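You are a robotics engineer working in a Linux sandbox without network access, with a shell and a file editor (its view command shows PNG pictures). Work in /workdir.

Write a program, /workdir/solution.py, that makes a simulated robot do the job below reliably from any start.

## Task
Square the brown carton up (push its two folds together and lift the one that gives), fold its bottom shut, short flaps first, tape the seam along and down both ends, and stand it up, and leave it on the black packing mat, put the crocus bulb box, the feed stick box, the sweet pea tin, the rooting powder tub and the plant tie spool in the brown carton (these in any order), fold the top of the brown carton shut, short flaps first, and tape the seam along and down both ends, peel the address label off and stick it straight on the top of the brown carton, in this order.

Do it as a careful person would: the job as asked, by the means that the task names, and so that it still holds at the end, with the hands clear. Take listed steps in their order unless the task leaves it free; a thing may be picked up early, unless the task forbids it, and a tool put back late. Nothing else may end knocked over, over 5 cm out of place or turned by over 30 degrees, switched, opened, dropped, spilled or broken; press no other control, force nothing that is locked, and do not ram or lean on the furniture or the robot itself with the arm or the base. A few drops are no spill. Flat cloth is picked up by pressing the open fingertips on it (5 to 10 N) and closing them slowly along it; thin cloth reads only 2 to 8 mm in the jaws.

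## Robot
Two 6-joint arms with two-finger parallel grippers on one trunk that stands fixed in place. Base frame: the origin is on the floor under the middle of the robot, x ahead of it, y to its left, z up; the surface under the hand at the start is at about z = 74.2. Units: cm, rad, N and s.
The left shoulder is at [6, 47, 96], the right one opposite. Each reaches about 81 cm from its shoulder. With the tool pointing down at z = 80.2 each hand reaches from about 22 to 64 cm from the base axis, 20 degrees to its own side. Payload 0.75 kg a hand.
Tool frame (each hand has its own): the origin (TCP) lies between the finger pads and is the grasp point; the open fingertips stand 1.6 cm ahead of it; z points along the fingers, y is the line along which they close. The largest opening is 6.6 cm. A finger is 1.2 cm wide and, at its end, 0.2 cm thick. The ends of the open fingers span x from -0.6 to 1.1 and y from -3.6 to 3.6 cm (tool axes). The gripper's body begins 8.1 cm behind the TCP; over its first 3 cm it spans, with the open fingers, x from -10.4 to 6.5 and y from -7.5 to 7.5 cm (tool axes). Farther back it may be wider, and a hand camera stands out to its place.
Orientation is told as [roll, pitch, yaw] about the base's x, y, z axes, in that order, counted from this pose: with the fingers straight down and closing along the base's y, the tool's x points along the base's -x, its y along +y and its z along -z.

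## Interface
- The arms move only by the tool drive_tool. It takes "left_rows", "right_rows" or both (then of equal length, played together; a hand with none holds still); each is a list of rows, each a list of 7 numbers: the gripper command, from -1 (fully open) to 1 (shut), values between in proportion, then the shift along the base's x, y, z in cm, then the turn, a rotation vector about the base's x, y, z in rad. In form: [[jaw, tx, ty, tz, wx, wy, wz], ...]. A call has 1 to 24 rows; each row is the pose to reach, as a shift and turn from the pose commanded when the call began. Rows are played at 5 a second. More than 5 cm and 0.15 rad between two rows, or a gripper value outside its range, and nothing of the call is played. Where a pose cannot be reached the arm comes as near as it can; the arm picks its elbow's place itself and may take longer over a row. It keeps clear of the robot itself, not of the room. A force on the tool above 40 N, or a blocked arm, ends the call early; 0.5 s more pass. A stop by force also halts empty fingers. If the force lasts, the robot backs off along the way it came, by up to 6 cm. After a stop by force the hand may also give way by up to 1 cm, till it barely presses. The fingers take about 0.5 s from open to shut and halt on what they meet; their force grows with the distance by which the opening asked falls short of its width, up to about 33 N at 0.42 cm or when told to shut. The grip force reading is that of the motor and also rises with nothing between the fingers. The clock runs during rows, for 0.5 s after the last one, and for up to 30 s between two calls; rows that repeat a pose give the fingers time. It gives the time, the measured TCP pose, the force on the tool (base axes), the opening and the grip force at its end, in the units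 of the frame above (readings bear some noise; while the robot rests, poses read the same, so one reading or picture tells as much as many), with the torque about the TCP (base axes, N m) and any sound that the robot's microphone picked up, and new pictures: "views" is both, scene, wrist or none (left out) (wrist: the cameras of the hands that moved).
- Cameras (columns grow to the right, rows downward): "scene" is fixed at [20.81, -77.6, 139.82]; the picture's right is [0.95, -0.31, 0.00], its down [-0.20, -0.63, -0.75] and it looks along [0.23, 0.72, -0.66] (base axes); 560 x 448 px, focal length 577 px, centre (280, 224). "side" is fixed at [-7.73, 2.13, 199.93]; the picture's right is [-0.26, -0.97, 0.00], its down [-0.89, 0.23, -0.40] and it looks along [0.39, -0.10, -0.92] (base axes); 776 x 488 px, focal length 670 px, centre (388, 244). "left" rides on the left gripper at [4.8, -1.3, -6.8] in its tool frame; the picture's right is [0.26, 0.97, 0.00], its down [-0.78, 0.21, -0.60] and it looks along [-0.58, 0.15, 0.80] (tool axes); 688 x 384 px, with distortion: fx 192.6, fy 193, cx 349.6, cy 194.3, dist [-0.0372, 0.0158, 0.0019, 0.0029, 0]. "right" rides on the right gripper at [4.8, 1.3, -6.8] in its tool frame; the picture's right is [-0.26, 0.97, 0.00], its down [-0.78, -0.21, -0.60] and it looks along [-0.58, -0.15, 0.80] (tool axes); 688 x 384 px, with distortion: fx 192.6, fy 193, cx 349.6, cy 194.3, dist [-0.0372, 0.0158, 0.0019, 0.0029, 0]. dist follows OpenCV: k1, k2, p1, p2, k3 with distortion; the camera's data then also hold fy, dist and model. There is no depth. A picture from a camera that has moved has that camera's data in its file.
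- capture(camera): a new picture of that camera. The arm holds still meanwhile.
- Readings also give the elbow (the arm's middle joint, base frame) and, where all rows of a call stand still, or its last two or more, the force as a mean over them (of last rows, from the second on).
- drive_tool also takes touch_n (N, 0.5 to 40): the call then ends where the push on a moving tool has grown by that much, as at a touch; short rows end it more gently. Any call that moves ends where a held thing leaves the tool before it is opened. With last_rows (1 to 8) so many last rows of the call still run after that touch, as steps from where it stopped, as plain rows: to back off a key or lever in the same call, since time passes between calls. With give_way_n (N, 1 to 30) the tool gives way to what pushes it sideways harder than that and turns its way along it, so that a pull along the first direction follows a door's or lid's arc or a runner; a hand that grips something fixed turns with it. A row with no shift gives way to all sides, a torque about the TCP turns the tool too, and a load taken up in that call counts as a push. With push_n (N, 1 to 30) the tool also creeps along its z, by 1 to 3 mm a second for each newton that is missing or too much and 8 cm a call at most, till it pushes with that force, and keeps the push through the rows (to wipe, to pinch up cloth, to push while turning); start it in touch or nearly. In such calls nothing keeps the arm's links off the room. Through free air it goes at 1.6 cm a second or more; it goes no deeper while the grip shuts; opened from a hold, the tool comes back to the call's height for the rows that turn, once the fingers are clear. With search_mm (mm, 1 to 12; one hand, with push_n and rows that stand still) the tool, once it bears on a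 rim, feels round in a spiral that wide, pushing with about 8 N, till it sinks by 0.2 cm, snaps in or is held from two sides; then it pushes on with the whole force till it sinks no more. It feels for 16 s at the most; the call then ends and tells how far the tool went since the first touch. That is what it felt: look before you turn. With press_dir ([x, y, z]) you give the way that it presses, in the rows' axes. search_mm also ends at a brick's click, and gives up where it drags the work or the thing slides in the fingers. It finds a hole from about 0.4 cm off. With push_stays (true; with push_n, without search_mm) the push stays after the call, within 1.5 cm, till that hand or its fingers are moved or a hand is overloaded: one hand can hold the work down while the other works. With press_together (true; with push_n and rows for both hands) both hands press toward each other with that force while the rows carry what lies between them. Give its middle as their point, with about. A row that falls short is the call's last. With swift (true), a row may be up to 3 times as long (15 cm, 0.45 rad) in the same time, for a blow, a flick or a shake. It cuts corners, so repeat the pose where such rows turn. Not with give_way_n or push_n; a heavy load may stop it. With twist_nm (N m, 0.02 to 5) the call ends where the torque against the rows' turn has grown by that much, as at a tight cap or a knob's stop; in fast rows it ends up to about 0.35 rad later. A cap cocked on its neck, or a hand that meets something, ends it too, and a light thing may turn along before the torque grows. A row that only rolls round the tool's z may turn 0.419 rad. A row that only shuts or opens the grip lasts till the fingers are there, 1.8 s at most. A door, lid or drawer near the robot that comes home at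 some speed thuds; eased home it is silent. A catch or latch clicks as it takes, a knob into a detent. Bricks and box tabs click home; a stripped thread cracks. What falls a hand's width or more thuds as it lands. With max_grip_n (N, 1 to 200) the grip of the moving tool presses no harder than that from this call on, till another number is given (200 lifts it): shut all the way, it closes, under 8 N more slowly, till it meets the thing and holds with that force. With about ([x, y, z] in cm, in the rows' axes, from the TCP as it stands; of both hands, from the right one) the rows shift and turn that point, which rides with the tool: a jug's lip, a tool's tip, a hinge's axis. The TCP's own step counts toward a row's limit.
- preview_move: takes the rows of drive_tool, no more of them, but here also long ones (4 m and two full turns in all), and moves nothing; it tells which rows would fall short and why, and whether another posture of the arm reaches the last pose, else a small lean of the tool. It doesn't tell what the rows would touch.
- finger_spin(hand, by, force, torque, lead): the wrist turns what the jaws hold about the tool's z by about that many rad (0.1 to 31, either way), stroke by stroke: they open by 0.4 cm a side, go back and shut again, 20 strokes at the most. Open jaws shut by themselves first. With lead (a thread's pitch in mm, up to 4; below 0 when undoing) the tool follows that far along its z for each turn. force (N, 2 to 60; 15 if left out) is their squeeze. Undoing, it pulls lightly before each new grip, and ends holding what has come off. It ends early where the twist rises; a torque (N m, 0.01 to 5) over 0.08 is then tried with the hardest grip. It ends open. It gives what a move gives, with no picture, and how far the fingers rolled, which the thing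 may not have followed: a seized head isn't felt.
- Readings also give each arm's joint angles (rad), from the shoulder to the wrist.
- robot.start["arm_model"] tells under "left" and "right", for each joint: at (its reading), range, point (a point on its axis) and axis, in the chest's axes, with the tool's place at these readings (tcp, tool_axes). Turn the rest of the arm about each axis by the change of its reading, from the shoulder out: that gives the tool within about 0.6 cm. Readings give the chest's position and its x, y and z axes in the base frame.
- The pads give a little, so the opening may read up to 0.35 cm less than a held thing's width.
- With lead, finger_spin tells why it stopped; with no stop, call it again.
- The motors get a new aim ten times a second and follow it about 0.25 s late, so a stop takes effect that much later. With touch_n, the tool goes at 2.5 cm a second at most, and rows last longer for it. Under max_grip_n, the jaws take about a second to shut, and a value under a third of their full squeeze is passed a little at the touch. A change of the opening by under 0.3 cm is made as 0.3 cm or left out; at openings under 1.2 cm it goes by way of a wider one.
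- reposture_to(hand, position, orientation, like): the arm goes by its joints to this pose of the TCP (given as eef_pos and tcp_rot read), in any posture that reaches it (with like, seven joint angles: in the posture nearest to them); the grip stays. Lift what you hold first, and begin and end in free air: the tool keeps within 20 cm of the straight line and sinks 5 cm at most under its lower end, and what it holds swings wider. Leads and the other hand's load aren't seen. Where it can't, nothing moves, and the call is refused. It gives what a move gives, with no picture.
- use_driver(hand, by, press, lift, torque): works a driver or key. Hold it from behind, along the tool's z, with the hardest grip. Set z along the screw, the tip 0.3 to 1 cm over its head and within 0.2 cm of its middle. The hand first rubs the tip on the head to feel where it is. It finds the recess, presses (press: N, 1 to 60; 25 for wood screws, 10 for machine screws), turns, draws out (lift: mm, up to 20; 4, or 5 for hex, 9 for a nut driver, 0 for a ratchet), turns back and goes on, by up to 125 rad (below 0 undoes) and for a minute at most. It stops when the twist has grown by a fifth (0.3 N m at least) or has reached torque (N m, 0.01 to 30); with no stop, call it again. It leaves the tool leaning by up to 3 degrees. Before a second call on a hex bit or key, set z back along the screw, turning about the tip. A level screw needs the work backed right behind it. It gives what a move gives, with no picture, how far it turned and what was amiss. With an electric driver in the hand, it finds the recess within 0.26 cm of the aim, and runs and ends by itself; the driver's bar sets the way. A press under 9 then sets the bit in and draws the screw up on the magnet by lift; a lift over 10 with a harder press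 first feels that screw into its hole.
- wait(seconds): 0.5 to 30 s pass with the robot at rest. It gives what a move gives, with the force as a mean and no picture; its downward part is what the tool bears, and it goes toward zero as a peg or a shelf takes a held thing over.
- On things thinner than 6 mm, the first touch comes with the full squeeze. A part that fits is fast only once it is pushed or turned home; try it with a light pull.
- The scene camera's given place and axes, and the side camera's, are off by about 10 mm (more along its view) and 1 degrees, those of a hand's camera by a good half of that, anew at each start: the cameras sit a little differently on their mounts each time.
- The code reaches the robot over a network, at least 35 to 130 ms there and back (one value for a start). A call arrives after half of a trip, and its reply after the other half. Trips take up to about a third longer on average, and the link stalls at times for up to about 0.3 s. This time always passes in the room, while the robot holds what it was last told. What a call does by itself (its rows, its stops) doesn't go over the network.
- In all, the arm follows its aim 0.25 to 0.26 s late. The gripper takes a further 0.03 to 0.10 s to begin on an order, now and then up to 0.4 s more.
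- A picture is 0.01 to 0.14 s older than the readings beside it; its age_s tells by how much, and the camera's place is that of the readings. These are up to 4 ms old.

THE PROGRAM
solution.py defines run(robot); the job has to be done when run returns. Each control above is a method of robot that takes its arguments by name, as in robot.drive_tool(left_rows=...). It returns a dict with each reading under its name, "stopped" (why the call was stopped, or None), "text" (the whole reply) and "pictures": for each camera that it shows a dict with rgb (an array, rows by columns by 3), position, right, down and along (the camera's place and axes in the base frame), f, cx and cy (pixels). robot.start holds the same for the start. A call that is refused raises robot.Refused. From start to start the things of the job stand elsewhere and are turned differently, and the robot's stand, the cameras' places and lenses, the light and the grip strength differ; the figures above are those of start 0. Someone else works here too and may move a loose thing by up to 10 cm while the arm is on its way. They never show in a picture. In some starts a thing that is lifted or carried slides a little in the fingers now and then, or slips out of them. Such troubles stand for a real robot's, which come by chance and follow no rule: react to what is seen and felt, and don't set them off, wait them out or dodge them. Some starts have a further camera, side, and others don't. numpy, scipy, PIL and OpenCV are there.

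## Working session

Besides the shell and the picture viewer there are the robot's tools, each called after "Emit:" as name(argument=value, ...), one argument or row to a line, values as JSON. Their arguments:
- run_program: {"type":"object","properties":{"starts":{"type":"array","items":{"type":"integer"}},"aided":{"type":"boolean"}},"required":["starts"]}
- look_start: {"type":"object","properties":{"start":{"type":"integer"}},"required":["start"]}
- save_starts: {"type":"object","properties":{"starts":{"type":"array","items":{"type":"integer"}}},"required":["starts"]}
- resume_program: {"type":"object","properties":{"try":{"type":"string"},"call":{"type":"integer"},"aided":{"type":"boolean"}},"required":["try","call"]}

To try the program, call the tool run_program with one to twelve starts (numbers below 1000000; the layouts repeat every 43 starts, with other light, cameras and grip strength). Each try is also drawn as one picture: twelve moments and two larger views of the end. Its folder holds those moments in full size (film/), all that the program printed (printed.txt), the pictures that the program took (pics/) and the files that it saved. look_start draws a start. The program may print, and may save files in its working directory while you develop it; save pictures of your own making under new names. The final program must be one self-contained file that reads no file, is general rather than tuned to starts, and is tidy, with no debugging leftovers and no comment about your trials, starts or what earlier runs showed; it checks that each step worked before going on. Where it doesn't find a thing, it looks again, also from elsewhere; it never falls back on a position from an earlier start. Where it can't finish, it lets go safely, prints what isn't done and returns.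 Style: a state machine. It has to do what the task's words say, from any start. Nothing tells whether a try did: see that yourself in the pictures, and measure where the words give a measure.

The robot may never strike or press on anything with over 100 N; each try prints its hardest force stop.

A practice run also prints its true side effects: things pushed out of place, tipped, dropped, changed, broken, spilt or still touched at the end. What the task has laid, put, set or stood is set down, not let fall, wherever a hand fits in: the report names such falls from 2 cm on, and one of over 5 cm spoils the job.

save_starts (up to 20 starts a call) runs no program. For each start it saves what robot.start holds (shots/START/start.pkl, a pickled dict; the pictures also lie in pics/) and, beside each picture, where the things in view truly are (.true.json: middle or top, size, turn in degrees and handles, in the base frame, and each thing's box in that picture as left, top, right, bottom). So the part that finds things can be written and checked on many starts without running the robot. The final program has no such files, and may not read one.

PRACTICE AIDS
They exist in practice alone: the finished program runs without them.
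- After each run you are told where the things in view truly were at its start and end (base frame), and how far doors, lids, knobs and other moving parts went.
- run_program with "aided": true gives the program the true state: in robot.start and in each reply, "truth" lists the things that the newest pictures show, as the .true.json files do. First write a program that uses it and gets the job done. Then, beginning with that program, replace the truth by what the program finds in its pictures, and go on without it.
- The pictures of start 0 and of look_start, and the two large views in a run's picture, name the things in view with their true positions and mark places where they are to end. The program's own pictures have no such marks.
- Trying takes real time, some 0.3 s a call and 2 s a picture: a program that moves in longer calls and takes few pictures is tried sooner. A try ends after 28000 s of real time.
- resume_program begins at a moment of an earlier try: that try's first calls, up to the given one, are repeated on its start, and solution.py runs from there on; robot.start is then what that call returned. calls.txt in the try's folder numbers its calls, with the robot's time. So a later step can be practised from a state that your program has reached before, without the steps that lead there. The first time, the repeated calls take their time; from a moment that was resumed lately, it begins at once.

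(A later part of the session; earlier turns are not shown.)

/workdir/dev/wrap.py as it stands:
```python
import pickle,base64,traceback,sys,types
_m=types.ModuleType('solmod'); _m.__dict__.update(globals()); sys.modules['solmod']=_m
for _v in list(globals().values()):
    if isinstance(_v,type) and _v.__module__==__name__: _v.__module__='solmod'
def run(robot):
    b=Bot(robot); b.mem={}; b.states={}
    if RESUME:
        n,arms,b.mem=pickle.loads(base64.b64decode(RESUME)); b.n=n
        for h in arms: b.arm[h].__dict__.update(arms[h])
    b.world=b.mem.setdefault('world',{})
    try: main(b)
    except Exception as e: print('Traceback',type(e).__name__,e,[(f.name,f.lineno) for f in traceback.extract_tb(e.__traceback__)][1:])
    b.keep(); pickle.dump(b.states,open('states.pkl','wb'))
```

```bash
cd /workdir && sed -n 440,900p src/70_job.py
```

```text
        self.locate(carton)
        return 'pack'

    # ------------------------------------------------------------------------ the goods

    def grips(self, arm, thing, place, need, pitches=PITCHES, rolls=(0,), skip=()):
        """The ways (turn, pitch, roll) for a hand to come down astride a thing there with room to spare, handiest first."""
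        ahead = heading(place[:2] - arm.true.shoulder[:2])
        turns = sorted(range(0, 360, 180 if thing.period else 30), key=lambda turn: abs(wrap(place[2] + turn - ahead)))
        for roll, pitch, turn in product(rolls if thing.period else (0,), pitches, turns):
            tip, tool = astride(thing, place, turn, pitch, roll)[:2]
            if all(self.robot.clearance(arm, Goal(tip + up * Z, tool), (thing.name, *skip)) > need for up in (0.6, HOVER)):
                yield turn, pitch, roll

    def plan(self, arm, thing, places):
        """A grip on the thing, and the first of the places where it can be set down with that grip; or None."""
        for need in (0.9, 0.4, 0):
            tried = set()
            for grip in self.grips(arm, thing, thing.place, need, rolls=ROLLS):
                for place in () if grip[1] in tried else places:
                    for release in self.grips(arm, thing, place, need, grip[1:2]):
                        return grip, place, release
                tried.add(grip[1])

    def hover_over(self, arm, thing, grip):
        """Bring the hand over a thing, with its camera looking at a slant, and see that the thing is still there."""
        robot, before = self.robot, thing.pose
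        tip, tool = astride(thing, thing.place, *grip)[:2]
        goals = [Goal(tip + HOVER * Z + share * max(0, 3 + 0.15 * grip[1]) * np.cross(tool[:, 1], -Z), tool) for share in (1, 0.5, 0)]
        robot.travel({arm: next((goal for goal in goals if robot.clearance(arm, goal) > 0.8), goals[-1])})
        views = self.eyes.look(arm.side)
        if not (thing.track(views) or thing.track(views + self.eyes.look(*(name for name in self.eyes.mounts if name != arm.side)))):
            self.look_for(thing)
            raise Failed('the %s is not where it was' % thing.name)
        self.note(thing)
        check(norm((thing.pose - before) * [1, 1, 0.1]) < 2.5, 'the %s has moved' % thing.name)

    def pick_up(self, arm, thing, grip):
        """Look at the thing from just above, take it and lift it."""
        robot = self.robot
        self.hover_over(arm, thing, grip)
        tip, tool = astride(thing, thing.place, *grip)[:2]
        robot.move(arm, (tip + 4 * Z, tool), (tip + 3 * Z,))
        robot.settle(arm)
        robot.move(arm, (tip,), step=1)
        robot.settle(arm, within=0.35, times=1)
        good_dbg('astride %s' % (grip,), arm, thing)
        check(arm.at[2] - tip[2] < 1, 'a finger has landed on the %s' % thing.name)
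        robot.set_opening(arm, 0, rows=2)
        self.in_hand = arm, thing, (tip, tool)
        self.check_grip()
        del robot.room[thing.name]
        ends = np.outer([-1, 0, 1], np.cross(tool[:, 1], Z)) * (thing.size[0] - thing.size[1]) / 2
        arm.carried = np.c_[(thing.centre + ends - tip) @ tool + TIP, np.full(3, thing.size[1] / 2 + 0.2)]
        robot.move(arm, (tip + HOVER * Z,), step=2)
        good_dbg('lifted', arm, thing)

    def check_grip(self):
        arm, thing, _ = self.in_hand
        check(-0.8 < arm.width - thing.size[1] < 0.6, 'the %s is not in the hand' % thing.name)

    def set_down(self, tip, tool, up=HOVER, width=None):
        """Carry the thing in the hand to above its place, lower it, let go and draw back."""
        robot, (arm, thing, _) = self.robot, self.in_hand
        robot.travel({arm: Goal(tip + up * Z, tool, 0)}, speed=0.8)
        if width is None:
            self.check_grip()
        robot.move(arm, (tip + 2.5 * Z,), step=2.5)
        robot.settle(arm)
        robot.move(arm, (tip + 0.1 * Z,), step=0.8, touching=True)
        good_dbg('set', arm, thing)
        if width is None:
            self.check_grip()
            check(arm.at[2] - tip[2] < 2, 'the %s does not go down to its place' % thing.name)
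        robot.set_opening(arm, min(FULL_WIDTH, arm.width + 1.2), rows=2)
        self.in_hand = None
        arm.empty_hand()
        robot.move(arm, (tip + 3 * Z - 1.5 * tool[:, 1] * tool[2, 1],), step=1.5, touching=True)
        robot.move(arm, (tip + up * Z,), opening=FULL_WIDTH)
        good_dbg('left', arm, thing)

    def bring(self, arm, thing, places):
        """Move a thing to the first of the places that will do. False if the arm has no way to."""
        plan = self.plan(arm, thing, places)
        if plan:
            grip, place, release = plan
            self.park(self.robot.other(arm))
            self.pick_up(arm, thing, grip)
            self.set_down(*astride(thing, place, *release)[:2])
            thing.pose, thing.base = place[:3], place[3]
            self.note(thing)
        return bool(plan)

    def look_for(self, thing):
        """Look all over the bench for one of the goods."""
        robot, views = self.robot, []
        for pose in (SURVEY[k] for k in (7, 4, 0, 5, 3, 1)):
            goals = {arm: survey_goal(arm, *pose) for arm in robot.arms}
            robot.travel({arm: goal for arm, goal in goals.items() if robot.clearance(arm, goal) > 2})
            views += self.eyes.look(*(SIGN if views else self.eyes.mounts))
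            for thing.base in sorted({thing.base, TABLE_Z}, reverse=True) if len(views) > 5 else ():
                if self.see(thing, views):
                    return
        raise Failed('the %s is not to be seen' % thing.name)

    def keep_out(self):
        """Where no goods may stand: round the carton's spot, and where goods pass from hand to hand."""
        return [Solid(at_height(self.spot, TABLE_Z), (33, 33, 20), round=True),
                Solid(self.stage, (13, 13, 20), round=True)]

    def is_in_the_way(self, thing):
        robot, zones = self.robot, self.keep_out()[:1 if thing is self.goods[0] else 2]
        if any(thing.solid().distance(at_height(zone.centre, thing.centre[2])) < zone.half[0] for zone in zones):
            return True
        others = [name for name in robot.room if name != thing.name]
        if self.carton.flat and max(robot.clearance(self.left, self.at_fold(self.left, self.carton.pose, 0, 0.9, lean), others)
                                    for lean in (2, 14)) < -0.2:
            return True
        robot.room['open carton'] = Carton(UPRIGHT_RIM, (*self.spot[:2], CLOSING_YAW, 0, 0, 0, SPLAYED, SPLAYED)).solid()
        hemmed_in = not any(self.grips(self.left, thing, thing.place, 0.3, rolls=ROLLS[:3], skip=[other.name for other in self.goods]))
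        del robot.room['open carton']
        return hemmed_in

    def free_places(self, thing, shunned):
        """Places to the left of the mat that are clear of everything and far from the shunned things, the nearest first."""
        x, y = self.mat.pose[:2]
        solids = Solids(self.keep_out() + [other.solid() for other in self.goods if other is not thing]
                        + [Solid(other.centre, (2 * NEAR - 10, 2 * NEAR - 10, 20), round=True) for other in shunned])
        places = [vec(px, py, heading(vec(px, py) - self.left.true.shoulder[:2]), TABLE_Z)
                  for px in np.arange(x - 9, x + 19, 3) for py in np.arange(max(y + 31, 12), 50, 3)]
        places = [place for place in places if solids.distance(at_height(place, TABLE_Z + 1)) > thing.size[0] / 2 + 3.5]
        return sorted(places, key=lambda place: norm(place[:2] - thing.pose[:2]))

    def move_aside(self, thing, shunned=()):
        """Bring a thing to a free place; the right hand passes it on by way of the flat carton."""
        x, y = self.carton.pose[:2]
        return (self.bring(self.left, thing, self.free_places(thing, shunned))
                or self.carton.flat and thing.base == TABLE_Z
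                and self.bring(self.right, thing, [vec(x - 3, min(y + 12, 0), yaw, MAT_Z + 1.1) for yaw in (90, 60)]))

    def clear_round(self, thing):
        """Move aside one of the goods that hem a thing in."""
        gaps = {other: norm(other.centre - thing.centre) for other in self.goods if other is not thing}
        check(any(self.move_aside(other, [thing]) for other in sorted(gaps, key=gaps.get) if gaps[other] < NEAR),
              'no hand gets at the %s' % thing.name)

    def make_room(self):
        """Move aside the goods that will be in the way, or that no hand will get at once the carton stands."""
        in_the_way = sorted(filter(self.is_in_the_way, self.goods), key=lambda thing: (-thing.base, -thing.pose[1]))
        if not in_the_way:
            return 'square_up' if self.carton.flat else 'pack'
        if not any(map(self.move_aside, in_the_way)):
            self.clear_round(in_the_way[0])
        return 'make_room'

    def pack(self):
        """Put the next of the goods into the carton: the left hand brings it near, the right one puts it in."""
        robot, right, carton, thing = self.robot, self.right, self.carton, self.goods[0]
        pitches = (-15, -10, -20, -5, -25)
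        grip = next(self.grips(right, thing, thing.place, 0.3, pitches), None)
        if grip is None:
            places = [vec(*(self.stage[:2] + way), yaw, TABLE_Z) for way in product((0, 2), (0, 2, -2, 4)) for yaw in (65, 50, 80)]
            places = [place for place in places if any(self.grips(right, thing, place, 0.9, pitches))]
            if not self.bring(self.left, thing, places):
                self.clear_round(thing)
            return 'pack'
        self.locate(carton)
        self.park(self.left)
        self.pick_up(right, thing, grip)
        across, up, roll = SLOTS[thing.name]
        slot = vec(*carton.at(0, across)[:2], carton.pose[2], FLOOR_Z + up)
        self.set_down(*astride(thing, slot, 0, grip[1], roll)[:2], up=20 - up)
        self.goods.pop(0)
        return 'pack' if self.goods else 'fold_short_flaps'

    # ------------------------------------------------------------------------ taping

    def rolling_up(self):
        """Stops for the roller's lower end while the gun, which is too heavy to lift flat, rolls upright on it."""
        lying, upright = frame(-Z, self.gun.axes[:, 0]), gun_tool(CLOSING_YAW, 10)
        shares = np.linspace(self.handle_roll() / 87, 1, 16)
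        tools = [between((ZERO, lying), (ZERO, upright), share)[1] for share in shares]
        aside = np.clip(35 + self.gun.pose[1] - self.carton.pose[1], 0, 6) * np.clip(4 * (shares - shares[0]), 0, 1)
        return [(at_height(self.gun.pose, TABLE_Z + 0.1 + 1.2 * norm(tool[:2, 2])) - way * Y, tool)
                for tool, way in zip(tools, aside)]

    def handle_roll(self):
        """By how much the hand must roll at the gun's handle for the forearm to stay within its range."""
        def spare(roll):
            return min(0.05, margin(self.right.true.inverse(*self.at_handle(roll=roll), bend=-1)))
        return max((10.5, 12, 14, 16, 18), key=spare)

    def at_handle(self, up=0.0, ahead=0.0, roll=None):
        axes, roll = self.gun.axes, (roll or self.handle_roll()) + 0.3 * up
        return at_height(self.gun.pose, 76 + up) + axes @ vec(ahead - 18.6, 3.36, 0), axes @ about(X, roll) @ frame(-Z, X)

    def bend_right_wrist(self, bend):
        """Swing the wrist over to its other bend, at a place with free air all round."""
        tools = {1: DOWN, -1: about(X, 20) @ frame(-Z, X)}
        for place in (vec(36, -48, 95), vec(34, -54, 98), vec(38, -52, 101)):
            if self.right.bend != bend:
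                self.robot.travel({self.right: Goal(place, tools[-bend], self.right.opening, ZERO)})
                with suppress(Failed):
                    self.robot.reposture(self.right, place, tools[bend], bend)
        check(self.right.bend == bend, 'the right wrist does not swing over')

    def hover_over_gun(self):
        for up in (17, 21, 15, 19):
            before = self.gun.pose
            self.robot.travel({self.right: Goal(*self.at_handle(up, 4), FULL_WIDTH, ZERO)})
            views = self.eyes.look('right')
            seen = self.gun.track(views) or self.see(self.gun, views + self.eyes.look('scene'))
            self.note(self.gun)
            if seen and norm((self.gun.pose - before) * [1, 1, 0.2]) < 3:
                return
        raise Failed('the tape gun is not to be seen')

    def take_gun(self):
        robot, right = self.robot, self.right
        self.bend_right_wrist(-1)
        self.hover_over_gun()
        robot.move(right, self.at_handle(6), opening=4.3)
        robot.move(right, self.at_handle(), step=1.2)
        robot.settle(right)
        robot.set_opening(right, 0, rows=2)
        dbg('gun')
        self.in_hand = right, self.gun, None
        check(1.6 < right.width < 3.3, 'the tape gun is not in the hand')
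        del robot.room[self.gun.name]
        right.point, right.load = ROLLER + 2.9 * Z, (0.002, GUN_MIDDLE)
        robot.move(right, *self.rolling_up(), touching=True)
        right.load, right.carried = (0.005, GUN_MIDDLE), GUN_BALLS
        robot.shift(right, 4.7 * Z)
        dbg('up')
        check(abs(right.width - 2.1) < 0.3, 'the tape gun sits askew in the hand')

    def put_gun_back(self):
        robot, right = self.robot, self.right
        stops = self.rolling_up()[::-1]
        robot.travel({right: Goal(stops[0][0] + 6.7 * Z, stops[0][1], 0, ROLLER + 2.9 * Z)})
        robot.move(right, (stops[0][0] + 1.2 * Z,), step=1.5)
        right.load = (0.002, GUN_MIDDLE)
        robot.move(right, *stops, touching=True)
        right.empty_hand()
        right.point = ZERO
        robot.move(right, self.at_handle(), step=1, touching=True)
        robot.set_opening(right, 4.3, rows=2)
        self.in_hand = None
        self.note(self.gun)
        robot.move(right, self.at_handle(7))
        self.bend_right_wrist(1)

    def on_seam(self, s, up, tilt, down=0.0, across=0.9):
        """A stop for the roller's axle, at a place along the seam and above the carton's rim."""
        return self.carton.at(s, across, up), gun_tool(self.carton.pose[2], tilt), -down * Z

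    def tape_end(self, end, heights, tilt):
        """Dab the tape onto an end wall till it is heard to come off the roll; a steady push twists the gun in the fingers."""
        robot, carton, depth, rips = self.robot, self.carton, 11.5, 0
        for enough in (2, 2, 1):
            for up in heights:
                robot.sounds, across = '', 0.7 - end * (0.5 + 0.5 * (11.5 - depth))
                robot.move(self.right, *[self.on_seam(end * s, up, tilt, 0, across) for s in (14.6, 14.6, depth)],
                           step=9, touching=True)
                rips += 'rip' in robot.sounds
                depth = max(9.3, depth - (0.17 if rips else 0.33))
                gun_dbg(carton)
            if rips >= enough:
                carton.pose[:2] += carton.e[:2] * ((self.right.at - carton.at(12.5 * end)) @ carton.e)
                return
        raise Failed('the tape does not stick to an end wall')

    def tape_seam(self):
        """Lay the tape up one end wall, along the seam and down the other wall, and tear it off over the blade."""
        robot, left, right, carton = self.robot, self.left, self.right, self.carton

        def roll(*stops):
            robot.move(right, *[self.on_seam(*stop) for stop in stops], step=1, touching=True)
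            gun_dbg(carton)

        def steepest(s, tilts):
            return max(tilts, key=lambda tilt: min(1.0, robot.clearance(right, Goal(*self.on_seam(s, -4.2, tilt)[:2], 0, ROLLER), ['carton'])))

        first, last = steepest(15, range(-30, -5, 5)), steepest(-15, range(67, 57, -3))
        dbg('tilt %d %d' % (first, last))
        robot.travel({right: Goal(*self.on_seam(15, -4, first)[:2], 0, ROLLER)})
        robot.settle(right)
        self.tape_end(1, (-4, -3.4, -2.8, -2, -0.8, 0.6), first)
        robot.sounds = ''
        roll((14.1, 0.8, first), (14.1, 3.5, -15), (9.5, 3.5, -10), (9.4, 1.8, -10, 8), (3, 1.8, -5, 8))
        check(norm(right.at - right.wanted) < 1.5, 'the roller does not get round the corner')
        robot.move(left, (None, None, ZERO), (left.wanted + 3 * Z - carton.e,))
        side, hold = azimuth(carton.pose[2] + 125), carton.at(1, 4, 0.55)
        robot.travel({left: Goal(hold + 10 * (side + Z), leaning(side, 58, -Z), 0)})
        roll((-3.5, 1.8, 10, 8), (-9, 1.7, 25, 8))
        robot.move(left, (hold + 1.5 * Z,))
        robot.move(left, (hold, None, -16 * Z), touching=True)
        roll((-12.3, 1.4, 30, 6), (-13.6, 1, 36, 5), (-14.4, 0.2, 50), (-14.8, -0.5, last))
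        check(robot.sounds.count('rip') > 3, 'the tape does not stick along the seam')
        self.tape_end(-1, (-0.6, -1.3, -2, -2.7, -3.5), last)
        robot.move(right, self.on_seam(-19, -4, 45), self.on_seam(-22, 5, 23), step=1)
        check('snap' in robot.sounds, 'the tape is not cut')

    # ------------------------------------------------------------------------ the label

    def slide_over(self):
        """Take the carton between both hands and slide it to the left of the mat, out of the way to the label."""
        robot, carton = self.robot, self.carton
        self.locate(carton)
        start, end = carton.pose[:3], vec(*self.mat.pose[:2], 0) + vec(-1, 11, 15)

        def on_wall(arm, share, force=0.0, out=0.0, up=0.0):
            x, y, yaw = start + (end - start) * [share ** 2, share ** 2, share * (2 - share)]
            along, side = azimuth(yaw), azimuth(yaw - 90 * SIGN[arm.side])
            return (vec(x, y, carton.rim - 2.5 + up) + (8.4 + out) * side - 4 * along,
                    leaning(unit(side - along), 34 - 16 * share, side) if arm is self.left else leaning(side, 26, side), -force * side)

        robot.travel({arm: Goal(*on_wall(arm, 0, 0, 3, 4)[:2], 0 if arm is self.left else FULL_WIDTH) for arm in robot.arms})
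        steps = ([(0, 0, 2.5, 1), (0, 0, 0.7), (0, 2)] + [(share, 10) for share in np.linspace(0, 1, 14)]
                 + [(1, 2), (1, 0, 1), (1, 0, 3, 1), (1, 0, 5, 6)])
        robot.move_both(lambda arm: [on_wall(arm, *step) for step in steps], touching=True, step=9)
        carton.pose[:3] = end
        self.note(carton)
        self.locate(carton)
        check(norm((carton.pose[:3] - end) * [0.8, 1, 0.2]) < 3.5, 'the carton did not slide along')
        return 'put_label_on'

    def put_label_on(self):
        """Peel the label off by its free end, lay it along the seam, pin it with the left hand and let go."""
        robot, left, right, carton, label = self.robot, self.left, self.right, self.carton, self.label
        self.locate(label, [right])
        self.bend_right_wrist(-1)
        ahead = label.axes[:, 0]
        pinch = at_height(label.centre - 3.6 * ahead, label.base + label.size[2] - 0.15)
        tool = max((label_tool(label.pose[2], dip) for dip in (22, 28, 34)),
                   key=lambda tool: min(0.8, robot.clearance(right, Goal(pinch - 2 * ahead, tool, 3), ['feeder', 'label'])))
        robot.travel({right: Goal(pinch - 5 * ahead + Z, tool, 3), left: self.on_label(3, 8, 8, 0)})
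        robot.move(right, (pinch - 2.5 * ahead,), step=1.5)
        robot.settle(right)
        robot.move(right, (pinch,), step=0.7, touching=True)
        robot.set_opening(right, 0, rows=2)
        good_dbg('pinched', right, label, 'right')
        robot.move(right, *[(pinch - back * ahead + up * Z,) for back, up in ((6, 6), (10, 9), (10, 14))], step=0.8)
        good_dbg('peeled', right, label, 'right', 'scene')
        right.carried = LABEL_BALLS
        robot.travel({right: Goal(carton.at(-1.5, 0, 12), label_tool(carton.pose[2]), 0)}, speed=0.5)
        robot.move(right, (carton.at(-1.5, 0, 8.4),), step=1.5)
        robot.settle(right)
        good_dbg('over', right, label, 'right', 'left')
        check(not label.track(self.eyes.look('scene')), 'the label is still on its feeder')
        robot.rows_per_call = 8
        robot.move(right, *[(carton.at(s, 0, up),) for s, up in ((-1.5, 5.4), (-2.6, 3.4), (-3.4, 1.6))], step=0.7)
        good_dbg('laid', right, label, 'left')
        robot.move(left, self.on_label(3, 0, 2.5)[:2])
        robot.move(left, (carton.at(3, 0, 0.5),), (None, None, -8 * Z), step=1, touching=True)
        robot.set_opening(right, 1.3, rows=2)
        right.empty_hand()
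        robot.move(right, (carton.at(-8.4, 0, 1.6),), step=0.6, touching=True)
        robot.move(right, (carton.at(-12, 0, 8),), (carton.at(-14, -5, 14),))
        good_dbg('out', right, label, 'left')
        label.pose, label.base = carton.pose[:3].copy(), carton.rim + 0.4 - label.size[2]
        return 'press_label'

    def on_label(self, s, n, up, opening=3.2):
        carton = self.carton
        return Goal(carton.at(s, n, up), leaning(carton.n, 42, -carton.n), opening)

    def press_label(self):
        """Dab the label down all over with the left fingertips."""
        robot, left, carton, label = self.robot, self.left, self.carton, self.label
        robot.move(left, (None, None, ZERO), (left.wanted + 2 * Z,))
        robot.move(left, self.on_label(3, 0, 3)[:2], opening=3.2)
        before = label.centre
        for along, across in product((3.2, -3.2), (0, 2.7, -2.7)):
            place = at_height(before, carton.rim + 0.5) + label.axes @ vec(along, across, 0)
            robot.move(left, (place + 2 * Z,), (place,), (None, None, -8 * Z), step=1.5, touching=True)
            robot.move(left, (None, None, ZERO), (place + 2.5 * Z,), step=1.5)
            good_dbg('dab', left, label)
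        self.locate(label, [left])
        check(norm(label.centre - before) < 1.3, 'the label is not pressed down all over')
        check(abs(wrap(label.pose[2] - carton.pose[2], 180)) < 8, 'the label is not straight')
        return 'done'

    # ------------------------------------------------------------------------ troubles

    def draw_back(self, arm):
        """Bring a hand out of touch, the way it came and up."""
        if not self.in_hand or self.in_hand[0] is not arm:
            self.robot.set_opening(arm, max(arm.width, 4))
        for way in (2 * Z - arm.tool[:, 2], Z, -arm.tool[:, 2]):
            try:
                return self.robot.shift(arm, unit(way) * np.clip(97 - arm.wanted[2], 0.1, 12), step=1.5)
            except Failed:
                continue

    def free_hands(self):
        """Draw the hands back, and put what one of them holds back where it was."""
        for arm in self.right, self.left:
            self.draw_back(arm)
        if self.in_hand:
            arm, thing, taken = self.in_hand
            if thing is self.gun and arm.width > 1:
                self.put_gun_back()
            elif arm.width > 1:
                self.set_down(*taken, width=arm.width)
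            self.in_hand = None
            arm.empty_hand()
            self.note(thing)
        if self.label.base == TABLE_Z:
            self.bend_right_wrist(1)

    def step(self, state):
        """Run a state and give the next one. After a trouble, free the hands and try again."""
        for self.attempt in range(TRIES):
            try:
                return getattr(self, state)()
            except Failed as trouble:
                print('%s: %s' % (state, trouble))
            for _ in range(2):
                with suppress(Failed):
                    self.free_hands()
                    break
        raise Failed('it did not work in %d tries' % TRIES)


def run(robot):
    job, state = Job(robot), 'survey'
    try:
        while state != 'done':
            state = job.step(state)
    except (Failed, robot.Refused) as trouble:
        print('Not done: %s and all after it (%s).' % (state.replace('_', ' '), trouble))
```

```bash
cd /workdir && cat src/20_arms.py && cat dev2/wrap.py | head -150
```

```text
# ---------------------------------------------------------------------------- arm control

STIFFNESS = vec(86, 265, 227, 70, 75, 15)                   # of the joints, N m / rad
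FRICTION = {'left': vec(.0051, .0098, .0083, .0025, .0022, .006),       # by which they trail, rad
            'right': vec(.0062, .0062, .0098, .0025, .0022, .003)}
SAG = {'left': vec(.007, .002, .009, .001), 'right': vec(.0005, -.0005, .006, .0027)}
SOFTNESS = vec(1, 1, 1, 3.3, 3, 3)
ROW_SHIFT, ROW_TURN = 4.9, 0.147

Goal = namedtuple('Goal', 'place tool opening point', defaults=(FULL_WIDTH, TIP))


class Arm:
    """One arm: where it truly is, where it should be, and the command that brings it there.

    The arm is built a little differently from what the robot is told, sags, and trails by friction.
    All poses here are true ones; only `aim`, the pose last commanded, is in the robot's own terms.
    """

    def __init__(self, side, reply):
        self.side = side
        self.told, self.true = Linkage(side), Linkage(side)
        self.bias = np.zeros(6)         # what is left of the trailing, learned in free air
        self.drift = np.zeros(6)        # the way each joint last went, -1 to 1
        self.point = TIP                # of the tool: places and forces are told for it
        self.empty_hand()
        self.read(reply)
        self.opening = self.width
        self.restart()

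    def empty_hand(self):
        self.load, self.carried = (0.0, ZERO), np.zeros((0, 4))

    def read(self, reply):
        def reading(name):
            return np.array(reply[self.side + '_' + name], float)
        tool = Rotation.from_euler('xyz', reading('tcp_rot')).as_matrix() @ DOWN
        coarse = np.delete(reading('joint angles'), 2)
        fine = self.told.inverse(reading('eef_pos'), tool, coarse)
        self.q = fine if fine is not None and norm(fine - coarse) < 0.05 else coarse
        self.p, self.tool = self.true.forward(self.q)
        self.width, self.grip = float(reading('gripper_width')), float(reading('gripper_force'))
        self.push = norm(reading('contact_force'))

    def restart(self, aim=None):
        """Go on from where the arm stands, under a command that may be only roughly known."""
        self.aim, self.unsure = aim or self.told.forward(self.q), aim is None
        self.goal, self.goal_q, self.force = (self.p, self.tool), self.q.copy(), ZERO
        self.drift = np.zeros(6)

    def correct(self, change):
        """Take in a change of the joints' offsets and of the shoulder's place and axes."""
        true = self.true
        true.offset, true.shoulder = true.offset + change[:6], true.shoulder + change[6:9]
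        true.axes = rotation(change[9:]) @ true.axes
        (self.p, self.tool), self.goal = true.forward(self.q), true.forward(self.goal_q)

    def learn(self):
        """Put down to the model whatever the arm, resting in free air, is off its goal."""
        error = self.q - self.goal_q
        if self.unsure:
            self.aim = self.told.forward(self.told.inverse(*self.aim, self.q) + error)
        else:
            self.bias = self.bias + error
        self.goal_q, self.unsure = self.q.copy(), False

    @property
    def bend(self):
        return np.sign(self.goal_q[4])

    @property
    def at(self):
        return self.p + self.tool @ self.point

    @property
    def wanted(self):
        return self.goal[0] + self.goal[1] @ self.point

    def posture(self, p, tool, bend=None):
        q = self.true.posture(p, tool, bend or self.bend, spare=0.012)
        if q is None:
            raise Unreachable('the %s arm cannot reach %s' % (self.side, p.round()))
        return q

    def sag(self, q):
        p, tool, axes, places = self.true.chain(q)
        masses = np.array([places[2], places[3], places[3] + 10 * tool[:, 2],
                           places[3] + 10 * tool[:, 0], p + tool @ self.load[1]])
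        levers = (np.cross(masses[:, None] - places, -Z) * axes).sum(2) / 30
        levers[0, 2:] = levers[1, 3:] = 0
        return SOFTNESS * (np.r_[SAG[self.side], self.load[0]] @ levers)

    def line(self, *stops, step=3.0, opening=None):
        """Rows (opening, TCP, axes, force) that lead the tool's point straight through the stops.

        A stop is (place, axes, force); what is None or left out stays as it was.
        """
        opening = self.opening if opening is None else opening
        old, point, rows = (self.wanted, self.goal[1], self.force), self.point, []
        for stop in stops:
            new = [was if now is None else now for was, now in zip(old, (*stop, None, None))]
            turn = norm(rotvec_of(new[1] @ old[1].T))
            count = int(max((norm(new[0] - old[0]) + turn * norm(point)) / step, turn / 0.1,
                            norm(new[2] - old[2]) / 4) - 1e-6) + 1
            for share in np.arange(1, count + 1) / count:
                place, tool = between(old, new, share)
                rows.append((opening, place - tool @ point, tool, old[2] + (new[2] - old[2]) * share))
            old = new
        return rows

    def commands(self, rows):
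        """For each row the pose to command, and the arm's state after it."""
        q, drift, bias, result = self.goal_q, self.drift, self.bias, []
        for opening, p, tool, force in rows:
            last, q = q, self.true.inverse(p, tool, q)
            if margin(q) < 0:
                raise Unreachable('the %s arm cannot reach %s' % (self.side, p.round()))
            drift = np.clip(drift + (q - last) / 0.0015, -1, 1)
            bias = bias * np.exp(-norm(q - last) / 1.2)
            press = self.true.jacobian(q, self.point)[:3].T @ force / 100 / STIFFNESS
            aim = self.told.forward(q - bias - self.sag(q) + FRICTION[self.side] * drift + press)
            result.append(dict(aim=aim, opening=opening, goal=(p, tool), goal_q=q, drift=drift, bias=bias,
                               force=force))
        return result


class Robot:
    """The two arms, moved in true coordinates."""

    def __init__(self, link):
        self.link = link
        self.left, self.right = self.arms = [Arm(side, link.start) for side in SIGN]
        self.room = {}                  # obstacles by name
        self.rows_per_call = 24
        self.sounds = ''

    def other(self, arm):
        return self.left if arm is self.right else self.right

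    def call(self, control, **arguments):
        try:
            reply = getattr(self.link, control)(**arguments)
        except self.link.Refused as refusal:
            reply = self.link.wait(seconds=0.5)
            for arm in self.arms:
                arm.read(reply)
                arm.restart()
            raise Failed('a call was refused (%s)' % refusal)
        if 'left_eef_pos' in reply:
            for arm in self.arms:
                arm.read(reply)
        self.sounds += str(reply.get('heard') or '')
        return reply

    def play(self, paths, free=()):
        """Play rows on one or both arms. `free` names those that end in free air."""
        length = max(map(len, paths.values()))
        plans = [arm.commands(rows + rows[-1:] * (length - len(rows))) for arm, rows in paths.items()]
        steps, last = [], [arm.aim for arm in paths]
        for states in zip(*plans):
            count = 1 + int(max(max(norm(state['aim'][0] - was[0]) / ROW_SHIFT,
                                    norm(rotvec_of(state['aim'][1] @ was[1].T)) / ROW_TURN)
                                for state, was in zip(states, last)))
            steps += [[dict(state, aim=between(was, state['aim'], k / count)) for state, was in zip(states, last)]
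                      for k in range(1, count + 1)]
            last = [state['aim'] for state in states]
        for first in range(0, len(steps), self.rows_per_call):
            batch = dict(zip(paths, zip(*steps[first:first + self.rows_per_call])))
            reply = self.call('drive_tool', **{arm.side + '_rows': [
                [self.jaw(state['opening']), *(state['aim'][0] - arm.aim[0]).tolist(),
                 *rotvec_of(state['aim'][1] @ arm.aim[1].T).tolist()] for state in states]
                for arm, states in batch.items()})
            for arm, states in batch.items():
                vars(arm).update(states[-1])
            if reply['stopped'] or any('out of reach' in key for key in reply):
                for arm in paths:
                    arm.restart()
                raise Failed('an arm was stopped (%s)' % (reply['stopped'] or 'out of reach'))
        for arm in free:
            arm.learn()

    @staticmethod
    def jaw(opening):
        return float(np.clip(1 - 2 * opening / FULL_WIDTH, -1, 1))

    def move(self, arm, *stops, touching=False, **options):
        """Lead one hand through the stops; see Arm.line."""
        self.play({arm: arm.line(*stops, **options)}, free=() if touching else [arm])

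    def move_both(self, stops, touching=False, **options):
        """Lead both hands through their stops, which the function `stops` gives for an arm."""
        self.play({arm: arm.line(*stops(arm), **options) for arm in self.arms}, free=() if touching else self.arms)

    def shift(self, arm, way, **options):
        self.move(arm, (arm.wanted + way, None, ZERO), **options)

    def settle(self, *arms, within=0.12, times=2):
        """Correct what the arms, in free air, are still off their goals."""
        for _ in range(times):
            off = [arm for arm in arms if norm(arm.at - arm.wanted) > within]
            if off:
                self.play({arm: [(arm.opening, *arm.goal, arm.force)] for arm in off}, free=off)

    def feel(self, arms, way, reach):
        """Lead the hands on in small steps till each, having begun to move, is held back."""
        going = set()
        for _ in range(int(reach / 0.2)):
            before = {arm: arm.at for arm in arms}
            self.play({arm: arm.line((arm.wanted + 0.2 * way,)) for arm in arms})
            progress = {arm: (arm.at - before[arm]) @ way for arm in arms}
            arms = [arm for arm in arms
                    if progress[arm] > 0.07 or (arm.wanted - arm.at) @ way < (0.2 if arm in going else 0.6)]
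            going.update(arm for arm in arms if progress[arm] > 0.12)
            if not arms:
                return
        raise Failed('a hand feels nothing where it should')

    def set_opening(self, arm, opening, rows=1):
        arm.opening = opening
        if self.call('drive_tool', **{arm.side + '_rows': [[self.jaw(opening), 0, 0, 0, 0, 0, 0]] * rows})['stopped']:
            arm.restart()

    def wait(self, seconds):
        self.call('wait', seconds=seconds)

    def reposture(self, arm, p, tool, bend):
        """Swing the arm by its joints to a pose, with the wrist bent the given way."""
        q = arm.posture(p, tool, bend)
        aim = arm.told.forward(q - arm.sag(q))
        self.call('reposture_to', hand=arm.side, position=aim[0].tolist(), like=np.insert(q, 2, 0).tolist(),
                  orientation=Rotation.from_matrix(aim[1] @ DOWN).as_euler('xyz').tolist())
        arm.restart(aim)
        arm.bias = arm.q - q

    def planner(self, arm, opening, other_q=None, skip=()):
        other = self.other(arm)
        other_q = other.goal_q if other_q is None else other_q
        return Planner(arm.true, np.vstack([hand_balls(opening), arm.carried]),
                       [solid for name, solid in self.room.items() if name not in skip],
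                       arm_balls(other.true, other_q, np.vstack([hand_balls(other.width), other.carried])))

    def clearance(self, arm, goal, skip=()):
        """How far the arm would be from all obstacles at a goal; far below zero if that is out of reach."""
        q = arm.true.posture(goal.place - goal.tool @ goal.point, goal.tool, arm.bend)
        return -99.0 if q is None else self.planner(arm, goal.opening, skip=skip).clearance([q])[0, :-1].min()

    def travel(self, goals, skip=(), speed=1.0, gap=2.0):
        """Bring hands to {arm: Goal} round all obstacles, together where that is safe."""
        paths, balls, ends = {}, [], {}
        for arm, (place, tool, opening, point) in goals.items():
            ends[arm], arm.point = arm.posture(place - tool @ point, tool), point
            planner = self.planner(arm, max(arm.width, opening), ends.get(self.other(arm)), skip)
            way = timed(arm.true, planner.route(arm.goal_q, ends[arm], gap), speed)
            paths[arm] = [(opening, *arm.true.forward(q), ZERO) for q in way]
            balls.append([arm_balls(arm.true, q, planner.hand) for q in way])
        together = False
        if len(balls) == 2:
            gaps = [ball_gap(*(b[min(k, len(b) - 1)] for b in balls)) for k in range(max(map(len, balls)))]
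            together = min(gaps) > min(4, gaps[0] - 0.2, gaps[-1] - 0.2)
        for part in [paths] if together else [{arm: rows} for arm, rows in paths.items()]:
            self.play(part, free=part)



# ======== development wrapper
import pickle,base64,traceback,sys,types,zlib,time
np.set_printoptions(suppress=True,linewidth=220,precision=1)
_m=types.ModuleType('solmod'); sys.modules['solmod']=_m
TIMES=[]
class Link:
    def __init__(s,r,n=0):
        s.r=r; s.n=n; s.start=dict(r.start); s.Refused=r.Refused; s.truth=r.start.get('truth') or []; s.clock=r.start['clock']; s.last=r.start; s.known={}
        if not SIDE and 'pictures' in s.start: s.start['pictures']={k:v for k,v in s.start['pictures'].items() if k!='side'}
    def __getattr__(s,name):
        if name.startswith('__'): raise AttributeError(name)
        def f(**kw):
            t0=time.time(); c0=s.clock
            try: rep=getattr(s.r,name)(**kw)
            finally: TIMES.append((s.n+1,name,round(c0,1),round(time.time()-t0,1)))
            s.n+=1; s.clock=rep.get('clock',s.clock)
            if 'left_eef_pos' in rep: s.last=rep
            s.truth=rep.get('truth') or s.truth
            if rep.get('stopped'): print('  #%d STOP'%s.n,str(rep['stopped'])[:110])
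            for k in rep:
                if 'out of reach' in k: print('  #%d REACH'%s.n,k[:5],str(rep[k])[:150])
            if rep.get('heard'): print('  #%d heard'%s.n,str(rep['heard']).replace('rip, ','r')[:80])
            return rep
        return f
    def __reduce__(s): return (int,())
def T(name):
    for t in LINK.truth:
        if t['name']==name: return t
def carton_truth():
    o=[]
    for t in LINK.truth:
        n=t['name']
        if n=='brown carton': o.append('_%s y%.0f t%.0f'%(vec(*t['centre']),t['yaw'],t['tilt']))
        elif 'now' in t and (not FLAPS or 'wall' in n or FLAPS in n): o.append('%s%d'%(''.join(w[0] for w in n.split()[2:]),t['now']))
    return ' '.join(sorted(o))
def dbg(tag='',*cams):
    for c in cams: LINK.capture(camera=c)
    if QUIET: return
    print('#%d'%LINK.n,tag,*['%s%s F%s w%.1f'%(a.side[0],a.at-a.wanted,np.round(LINK.last[a.side+'_contact_force']).astype(int),a.width) for a in JOB.robot.arms if a.side[0] in ARMS],carton_truth())
def good_dbg(tag,arm,thing,*cams):
    if QUIET>1: return
    for c in cams[:0 if QUIET else 9]: LINK.capture(camera=c)
    t=T(thing.name); c=JOB.carton; s=''
    if t:
        d=vec(*t['centre'])-arm.at; s='rel%s z%.1f yaw%.0f tilt%.0f'%(d,t['centre'][2],t['yaw'],t['tilt'])
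        if hasattr(c,'rim'): k=vec(*t['centre'])-c.at(); s+=' sn%s'%vec(k@c.e,k@c.n)
    print('#%d'%LINK.n,tag,arm.side[0],arm.at-arm.wanted,'w%.2f'%arm.width,s)
def gun_dbg(carton,cam='scene'):
    if QUIET: return
    LINK.capture(camera=cam); R=JOB.right; e,n,c=carton.e,carton.n,carton.at(); d=R.at-c; g=T('red tape gun'); tr=''
    if g:
        v=vec(*g['handles'][0])-g['centre']; th=np.degrees(np.arctan2(-v@e,v[2]))-10.2; p=g['centre']+gun_tool(carton.pose[2],th)@vec(14.15,5.05,0)-c; w=unit(v); side=np.degrees(np.arcsin(w@n)); tr=vec(p@e,p@n-15*(w@n),p[2],th,side,g['yaw'],g['tilt'])
    print('#%d'%LINK.n,vec(d@e,d@n,d[2]),'true',tr,'F',np.round(np.array(LINK.last['right_contact_force'])@carton.axes).astype(int),'w%.2f'%R.width,true_carton(carton))
def true_carton(carton):
    t=T('brown carton')
    if not t: return ''
    e=azimuth(t['yaw']); c=vec(*t['centre'])-7.67*np.cross(Z,e)*(1 if carton.rim<90 else -1); d=c-carton.at()
    return 'carton off %s'%vec(d@carton.e,d@carton.n,wrap(t['yaw']-carton.pose[2],180))
def overlay(views,shapes,name):
    ims=[]
    for v in views:
        im=v.rgb[:,:,::-1].copy(); im[~v.open]=im[~v.open]*0.7+np.array([60,0,0]); pts=[]
        for faces in shapes:
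            for P in faces[0]:
                for a,b in zip(P,np.roll(P,1,0)):
                    L=a+(b-a)*np.linspace(0,1,8)[:,None]; L=L[v.homogeneous(L)[:,2]>1]
                    if len(L)>1:
                        uv=v.pixels(L); uv=uv[np.abs(uv).max(1)<3000]; pts.append(uv)
                        if len(uv)>1: cv2.polylines(im,[(uv*16).astype(np.int32)],False,(0,0,255),1,cv2.LINE_AA,4)
        c=np.median(np.vstack(pts),0) if pts else np.array([300,200]); x=int(np.clip(c[0]-190,0,im.shape[1]-380)); y=int(np.clip(c[1]-170,0,im.shape[0]-340))
        ims.append(im[y:y+340,x:x+380])
    cv2.imwrite(name,np.hstack(ims))
_track=Thing.track
def track(s,views,guess=None,spread=1.0,**k):
    g=vec(*(s.pose if guess is None else guess)); _r=s.refine; Q=[]
    def refine(*a,**kw): Q.append(_r(*a,**kw)); return Q[-1]
    s.refine=refine
    try: ok=_track(s,views,guess,spread,**k)
    finally: del s.refine
    if STATE!='survey':
        p,q=Q[-1]; print('#%d see %s'%(LINK.n,s.name),p,'q%.1f'%q,'moved %.1f'%norm((p-g)[:2]),(true_carton(s) if hasattr(s,'rim') else '')+carton_truth() if s.name=='carton' else T(s.name) and (T(s.name)['centre'],T(s.name).get('yaw'),T(s.name).get('tilt')))
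        overlay(views,s.shapes(p[None]),'fit%03d_%s.png'%(LINK.n,s.name.split()[0]))
        if DUMP:
            for v in views: v.colours=None
            pickle.dump((views,s,g,p,LINK.truth),open('fit%03d.pkl'%LINK.n,'wb'))
    return ok
Thing.track=track
_m.__dict__.update(globals())
for _v in list(globals().values()):
    if isinstance(_v,type) and _v.__module__==__name__: _v.__module__='solmod'
def key_of(rep): return tuple(np.round([rep['clock'],*rep['left_eef_pos'],*rep['right_eef_pos']],1))
def run(robot):
    global LINK,JOB,STATE
    stdout=sys.stdout; sys.stdout=open('log.txt','w',buffering=1)
    states={}; LINK=Link(robot); STATE='survey'; t0=time.time()
    if robot.start['clock']>0.5:
        key=min(RESUME,key=lambda k:sum(abs(a-b)*w for a,b,w in zip(k,key_of(robot.start),[0.1]+[1]*6)))
        assert abs(key[0]-robot.start['clock'])<15,'wrong call'
        LINK.n,STATE,JOB=pickle.loads(zlib.decompress(base64.b64decode(RESUME[key]))); JOB.robot.link=LINK; STATE=FIRST or STATE
    else: JOB=Job(LINK)
    try:
        while True:
            states[LINK.n]=(STATE,key_of(dict(LINK.last,clock=LINK.clock)),base64.b64encode(zlib.compress(pickle.dumps((LINK.n,STATE,JOB)))).decode())
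            if STATE=='done' or (STATE==STOP and len(states)>1): break
            print('== #%d t%.0f r%.0f'%(LINK.n,LINK.clock,time.time()-t0),STATE)
            STATE=globals()[STATE](JOB) if STATE.startswith('x_') else JOB.step(STATE) if hasattr(JOB,'step') else getattr(JOB,STATE)()
    except Exception as e: print('Traceback',type(e).__name__,e,[(f.name,f.lineno) for f in traceback.extract_tb(e.__traceback__)][1:])
    print('end #%d t%.0f real %.0f'%(LINK.n,LINK.clock,time.time()-t0)); pickle.dump(states,open('states.pkl','wb')); pickle.dump((t0,time.time(),TIMES),open('times.pkl','wb'))
    sys.stdout.close(); sys.stdout=stdout
    print(time.strftime('%H:%M:%S',time.gmtime(t0)),*[l[:150] for l in open('log.txt') if not l.startswith(('#','==','  #'))],sep=' ',end='')
```

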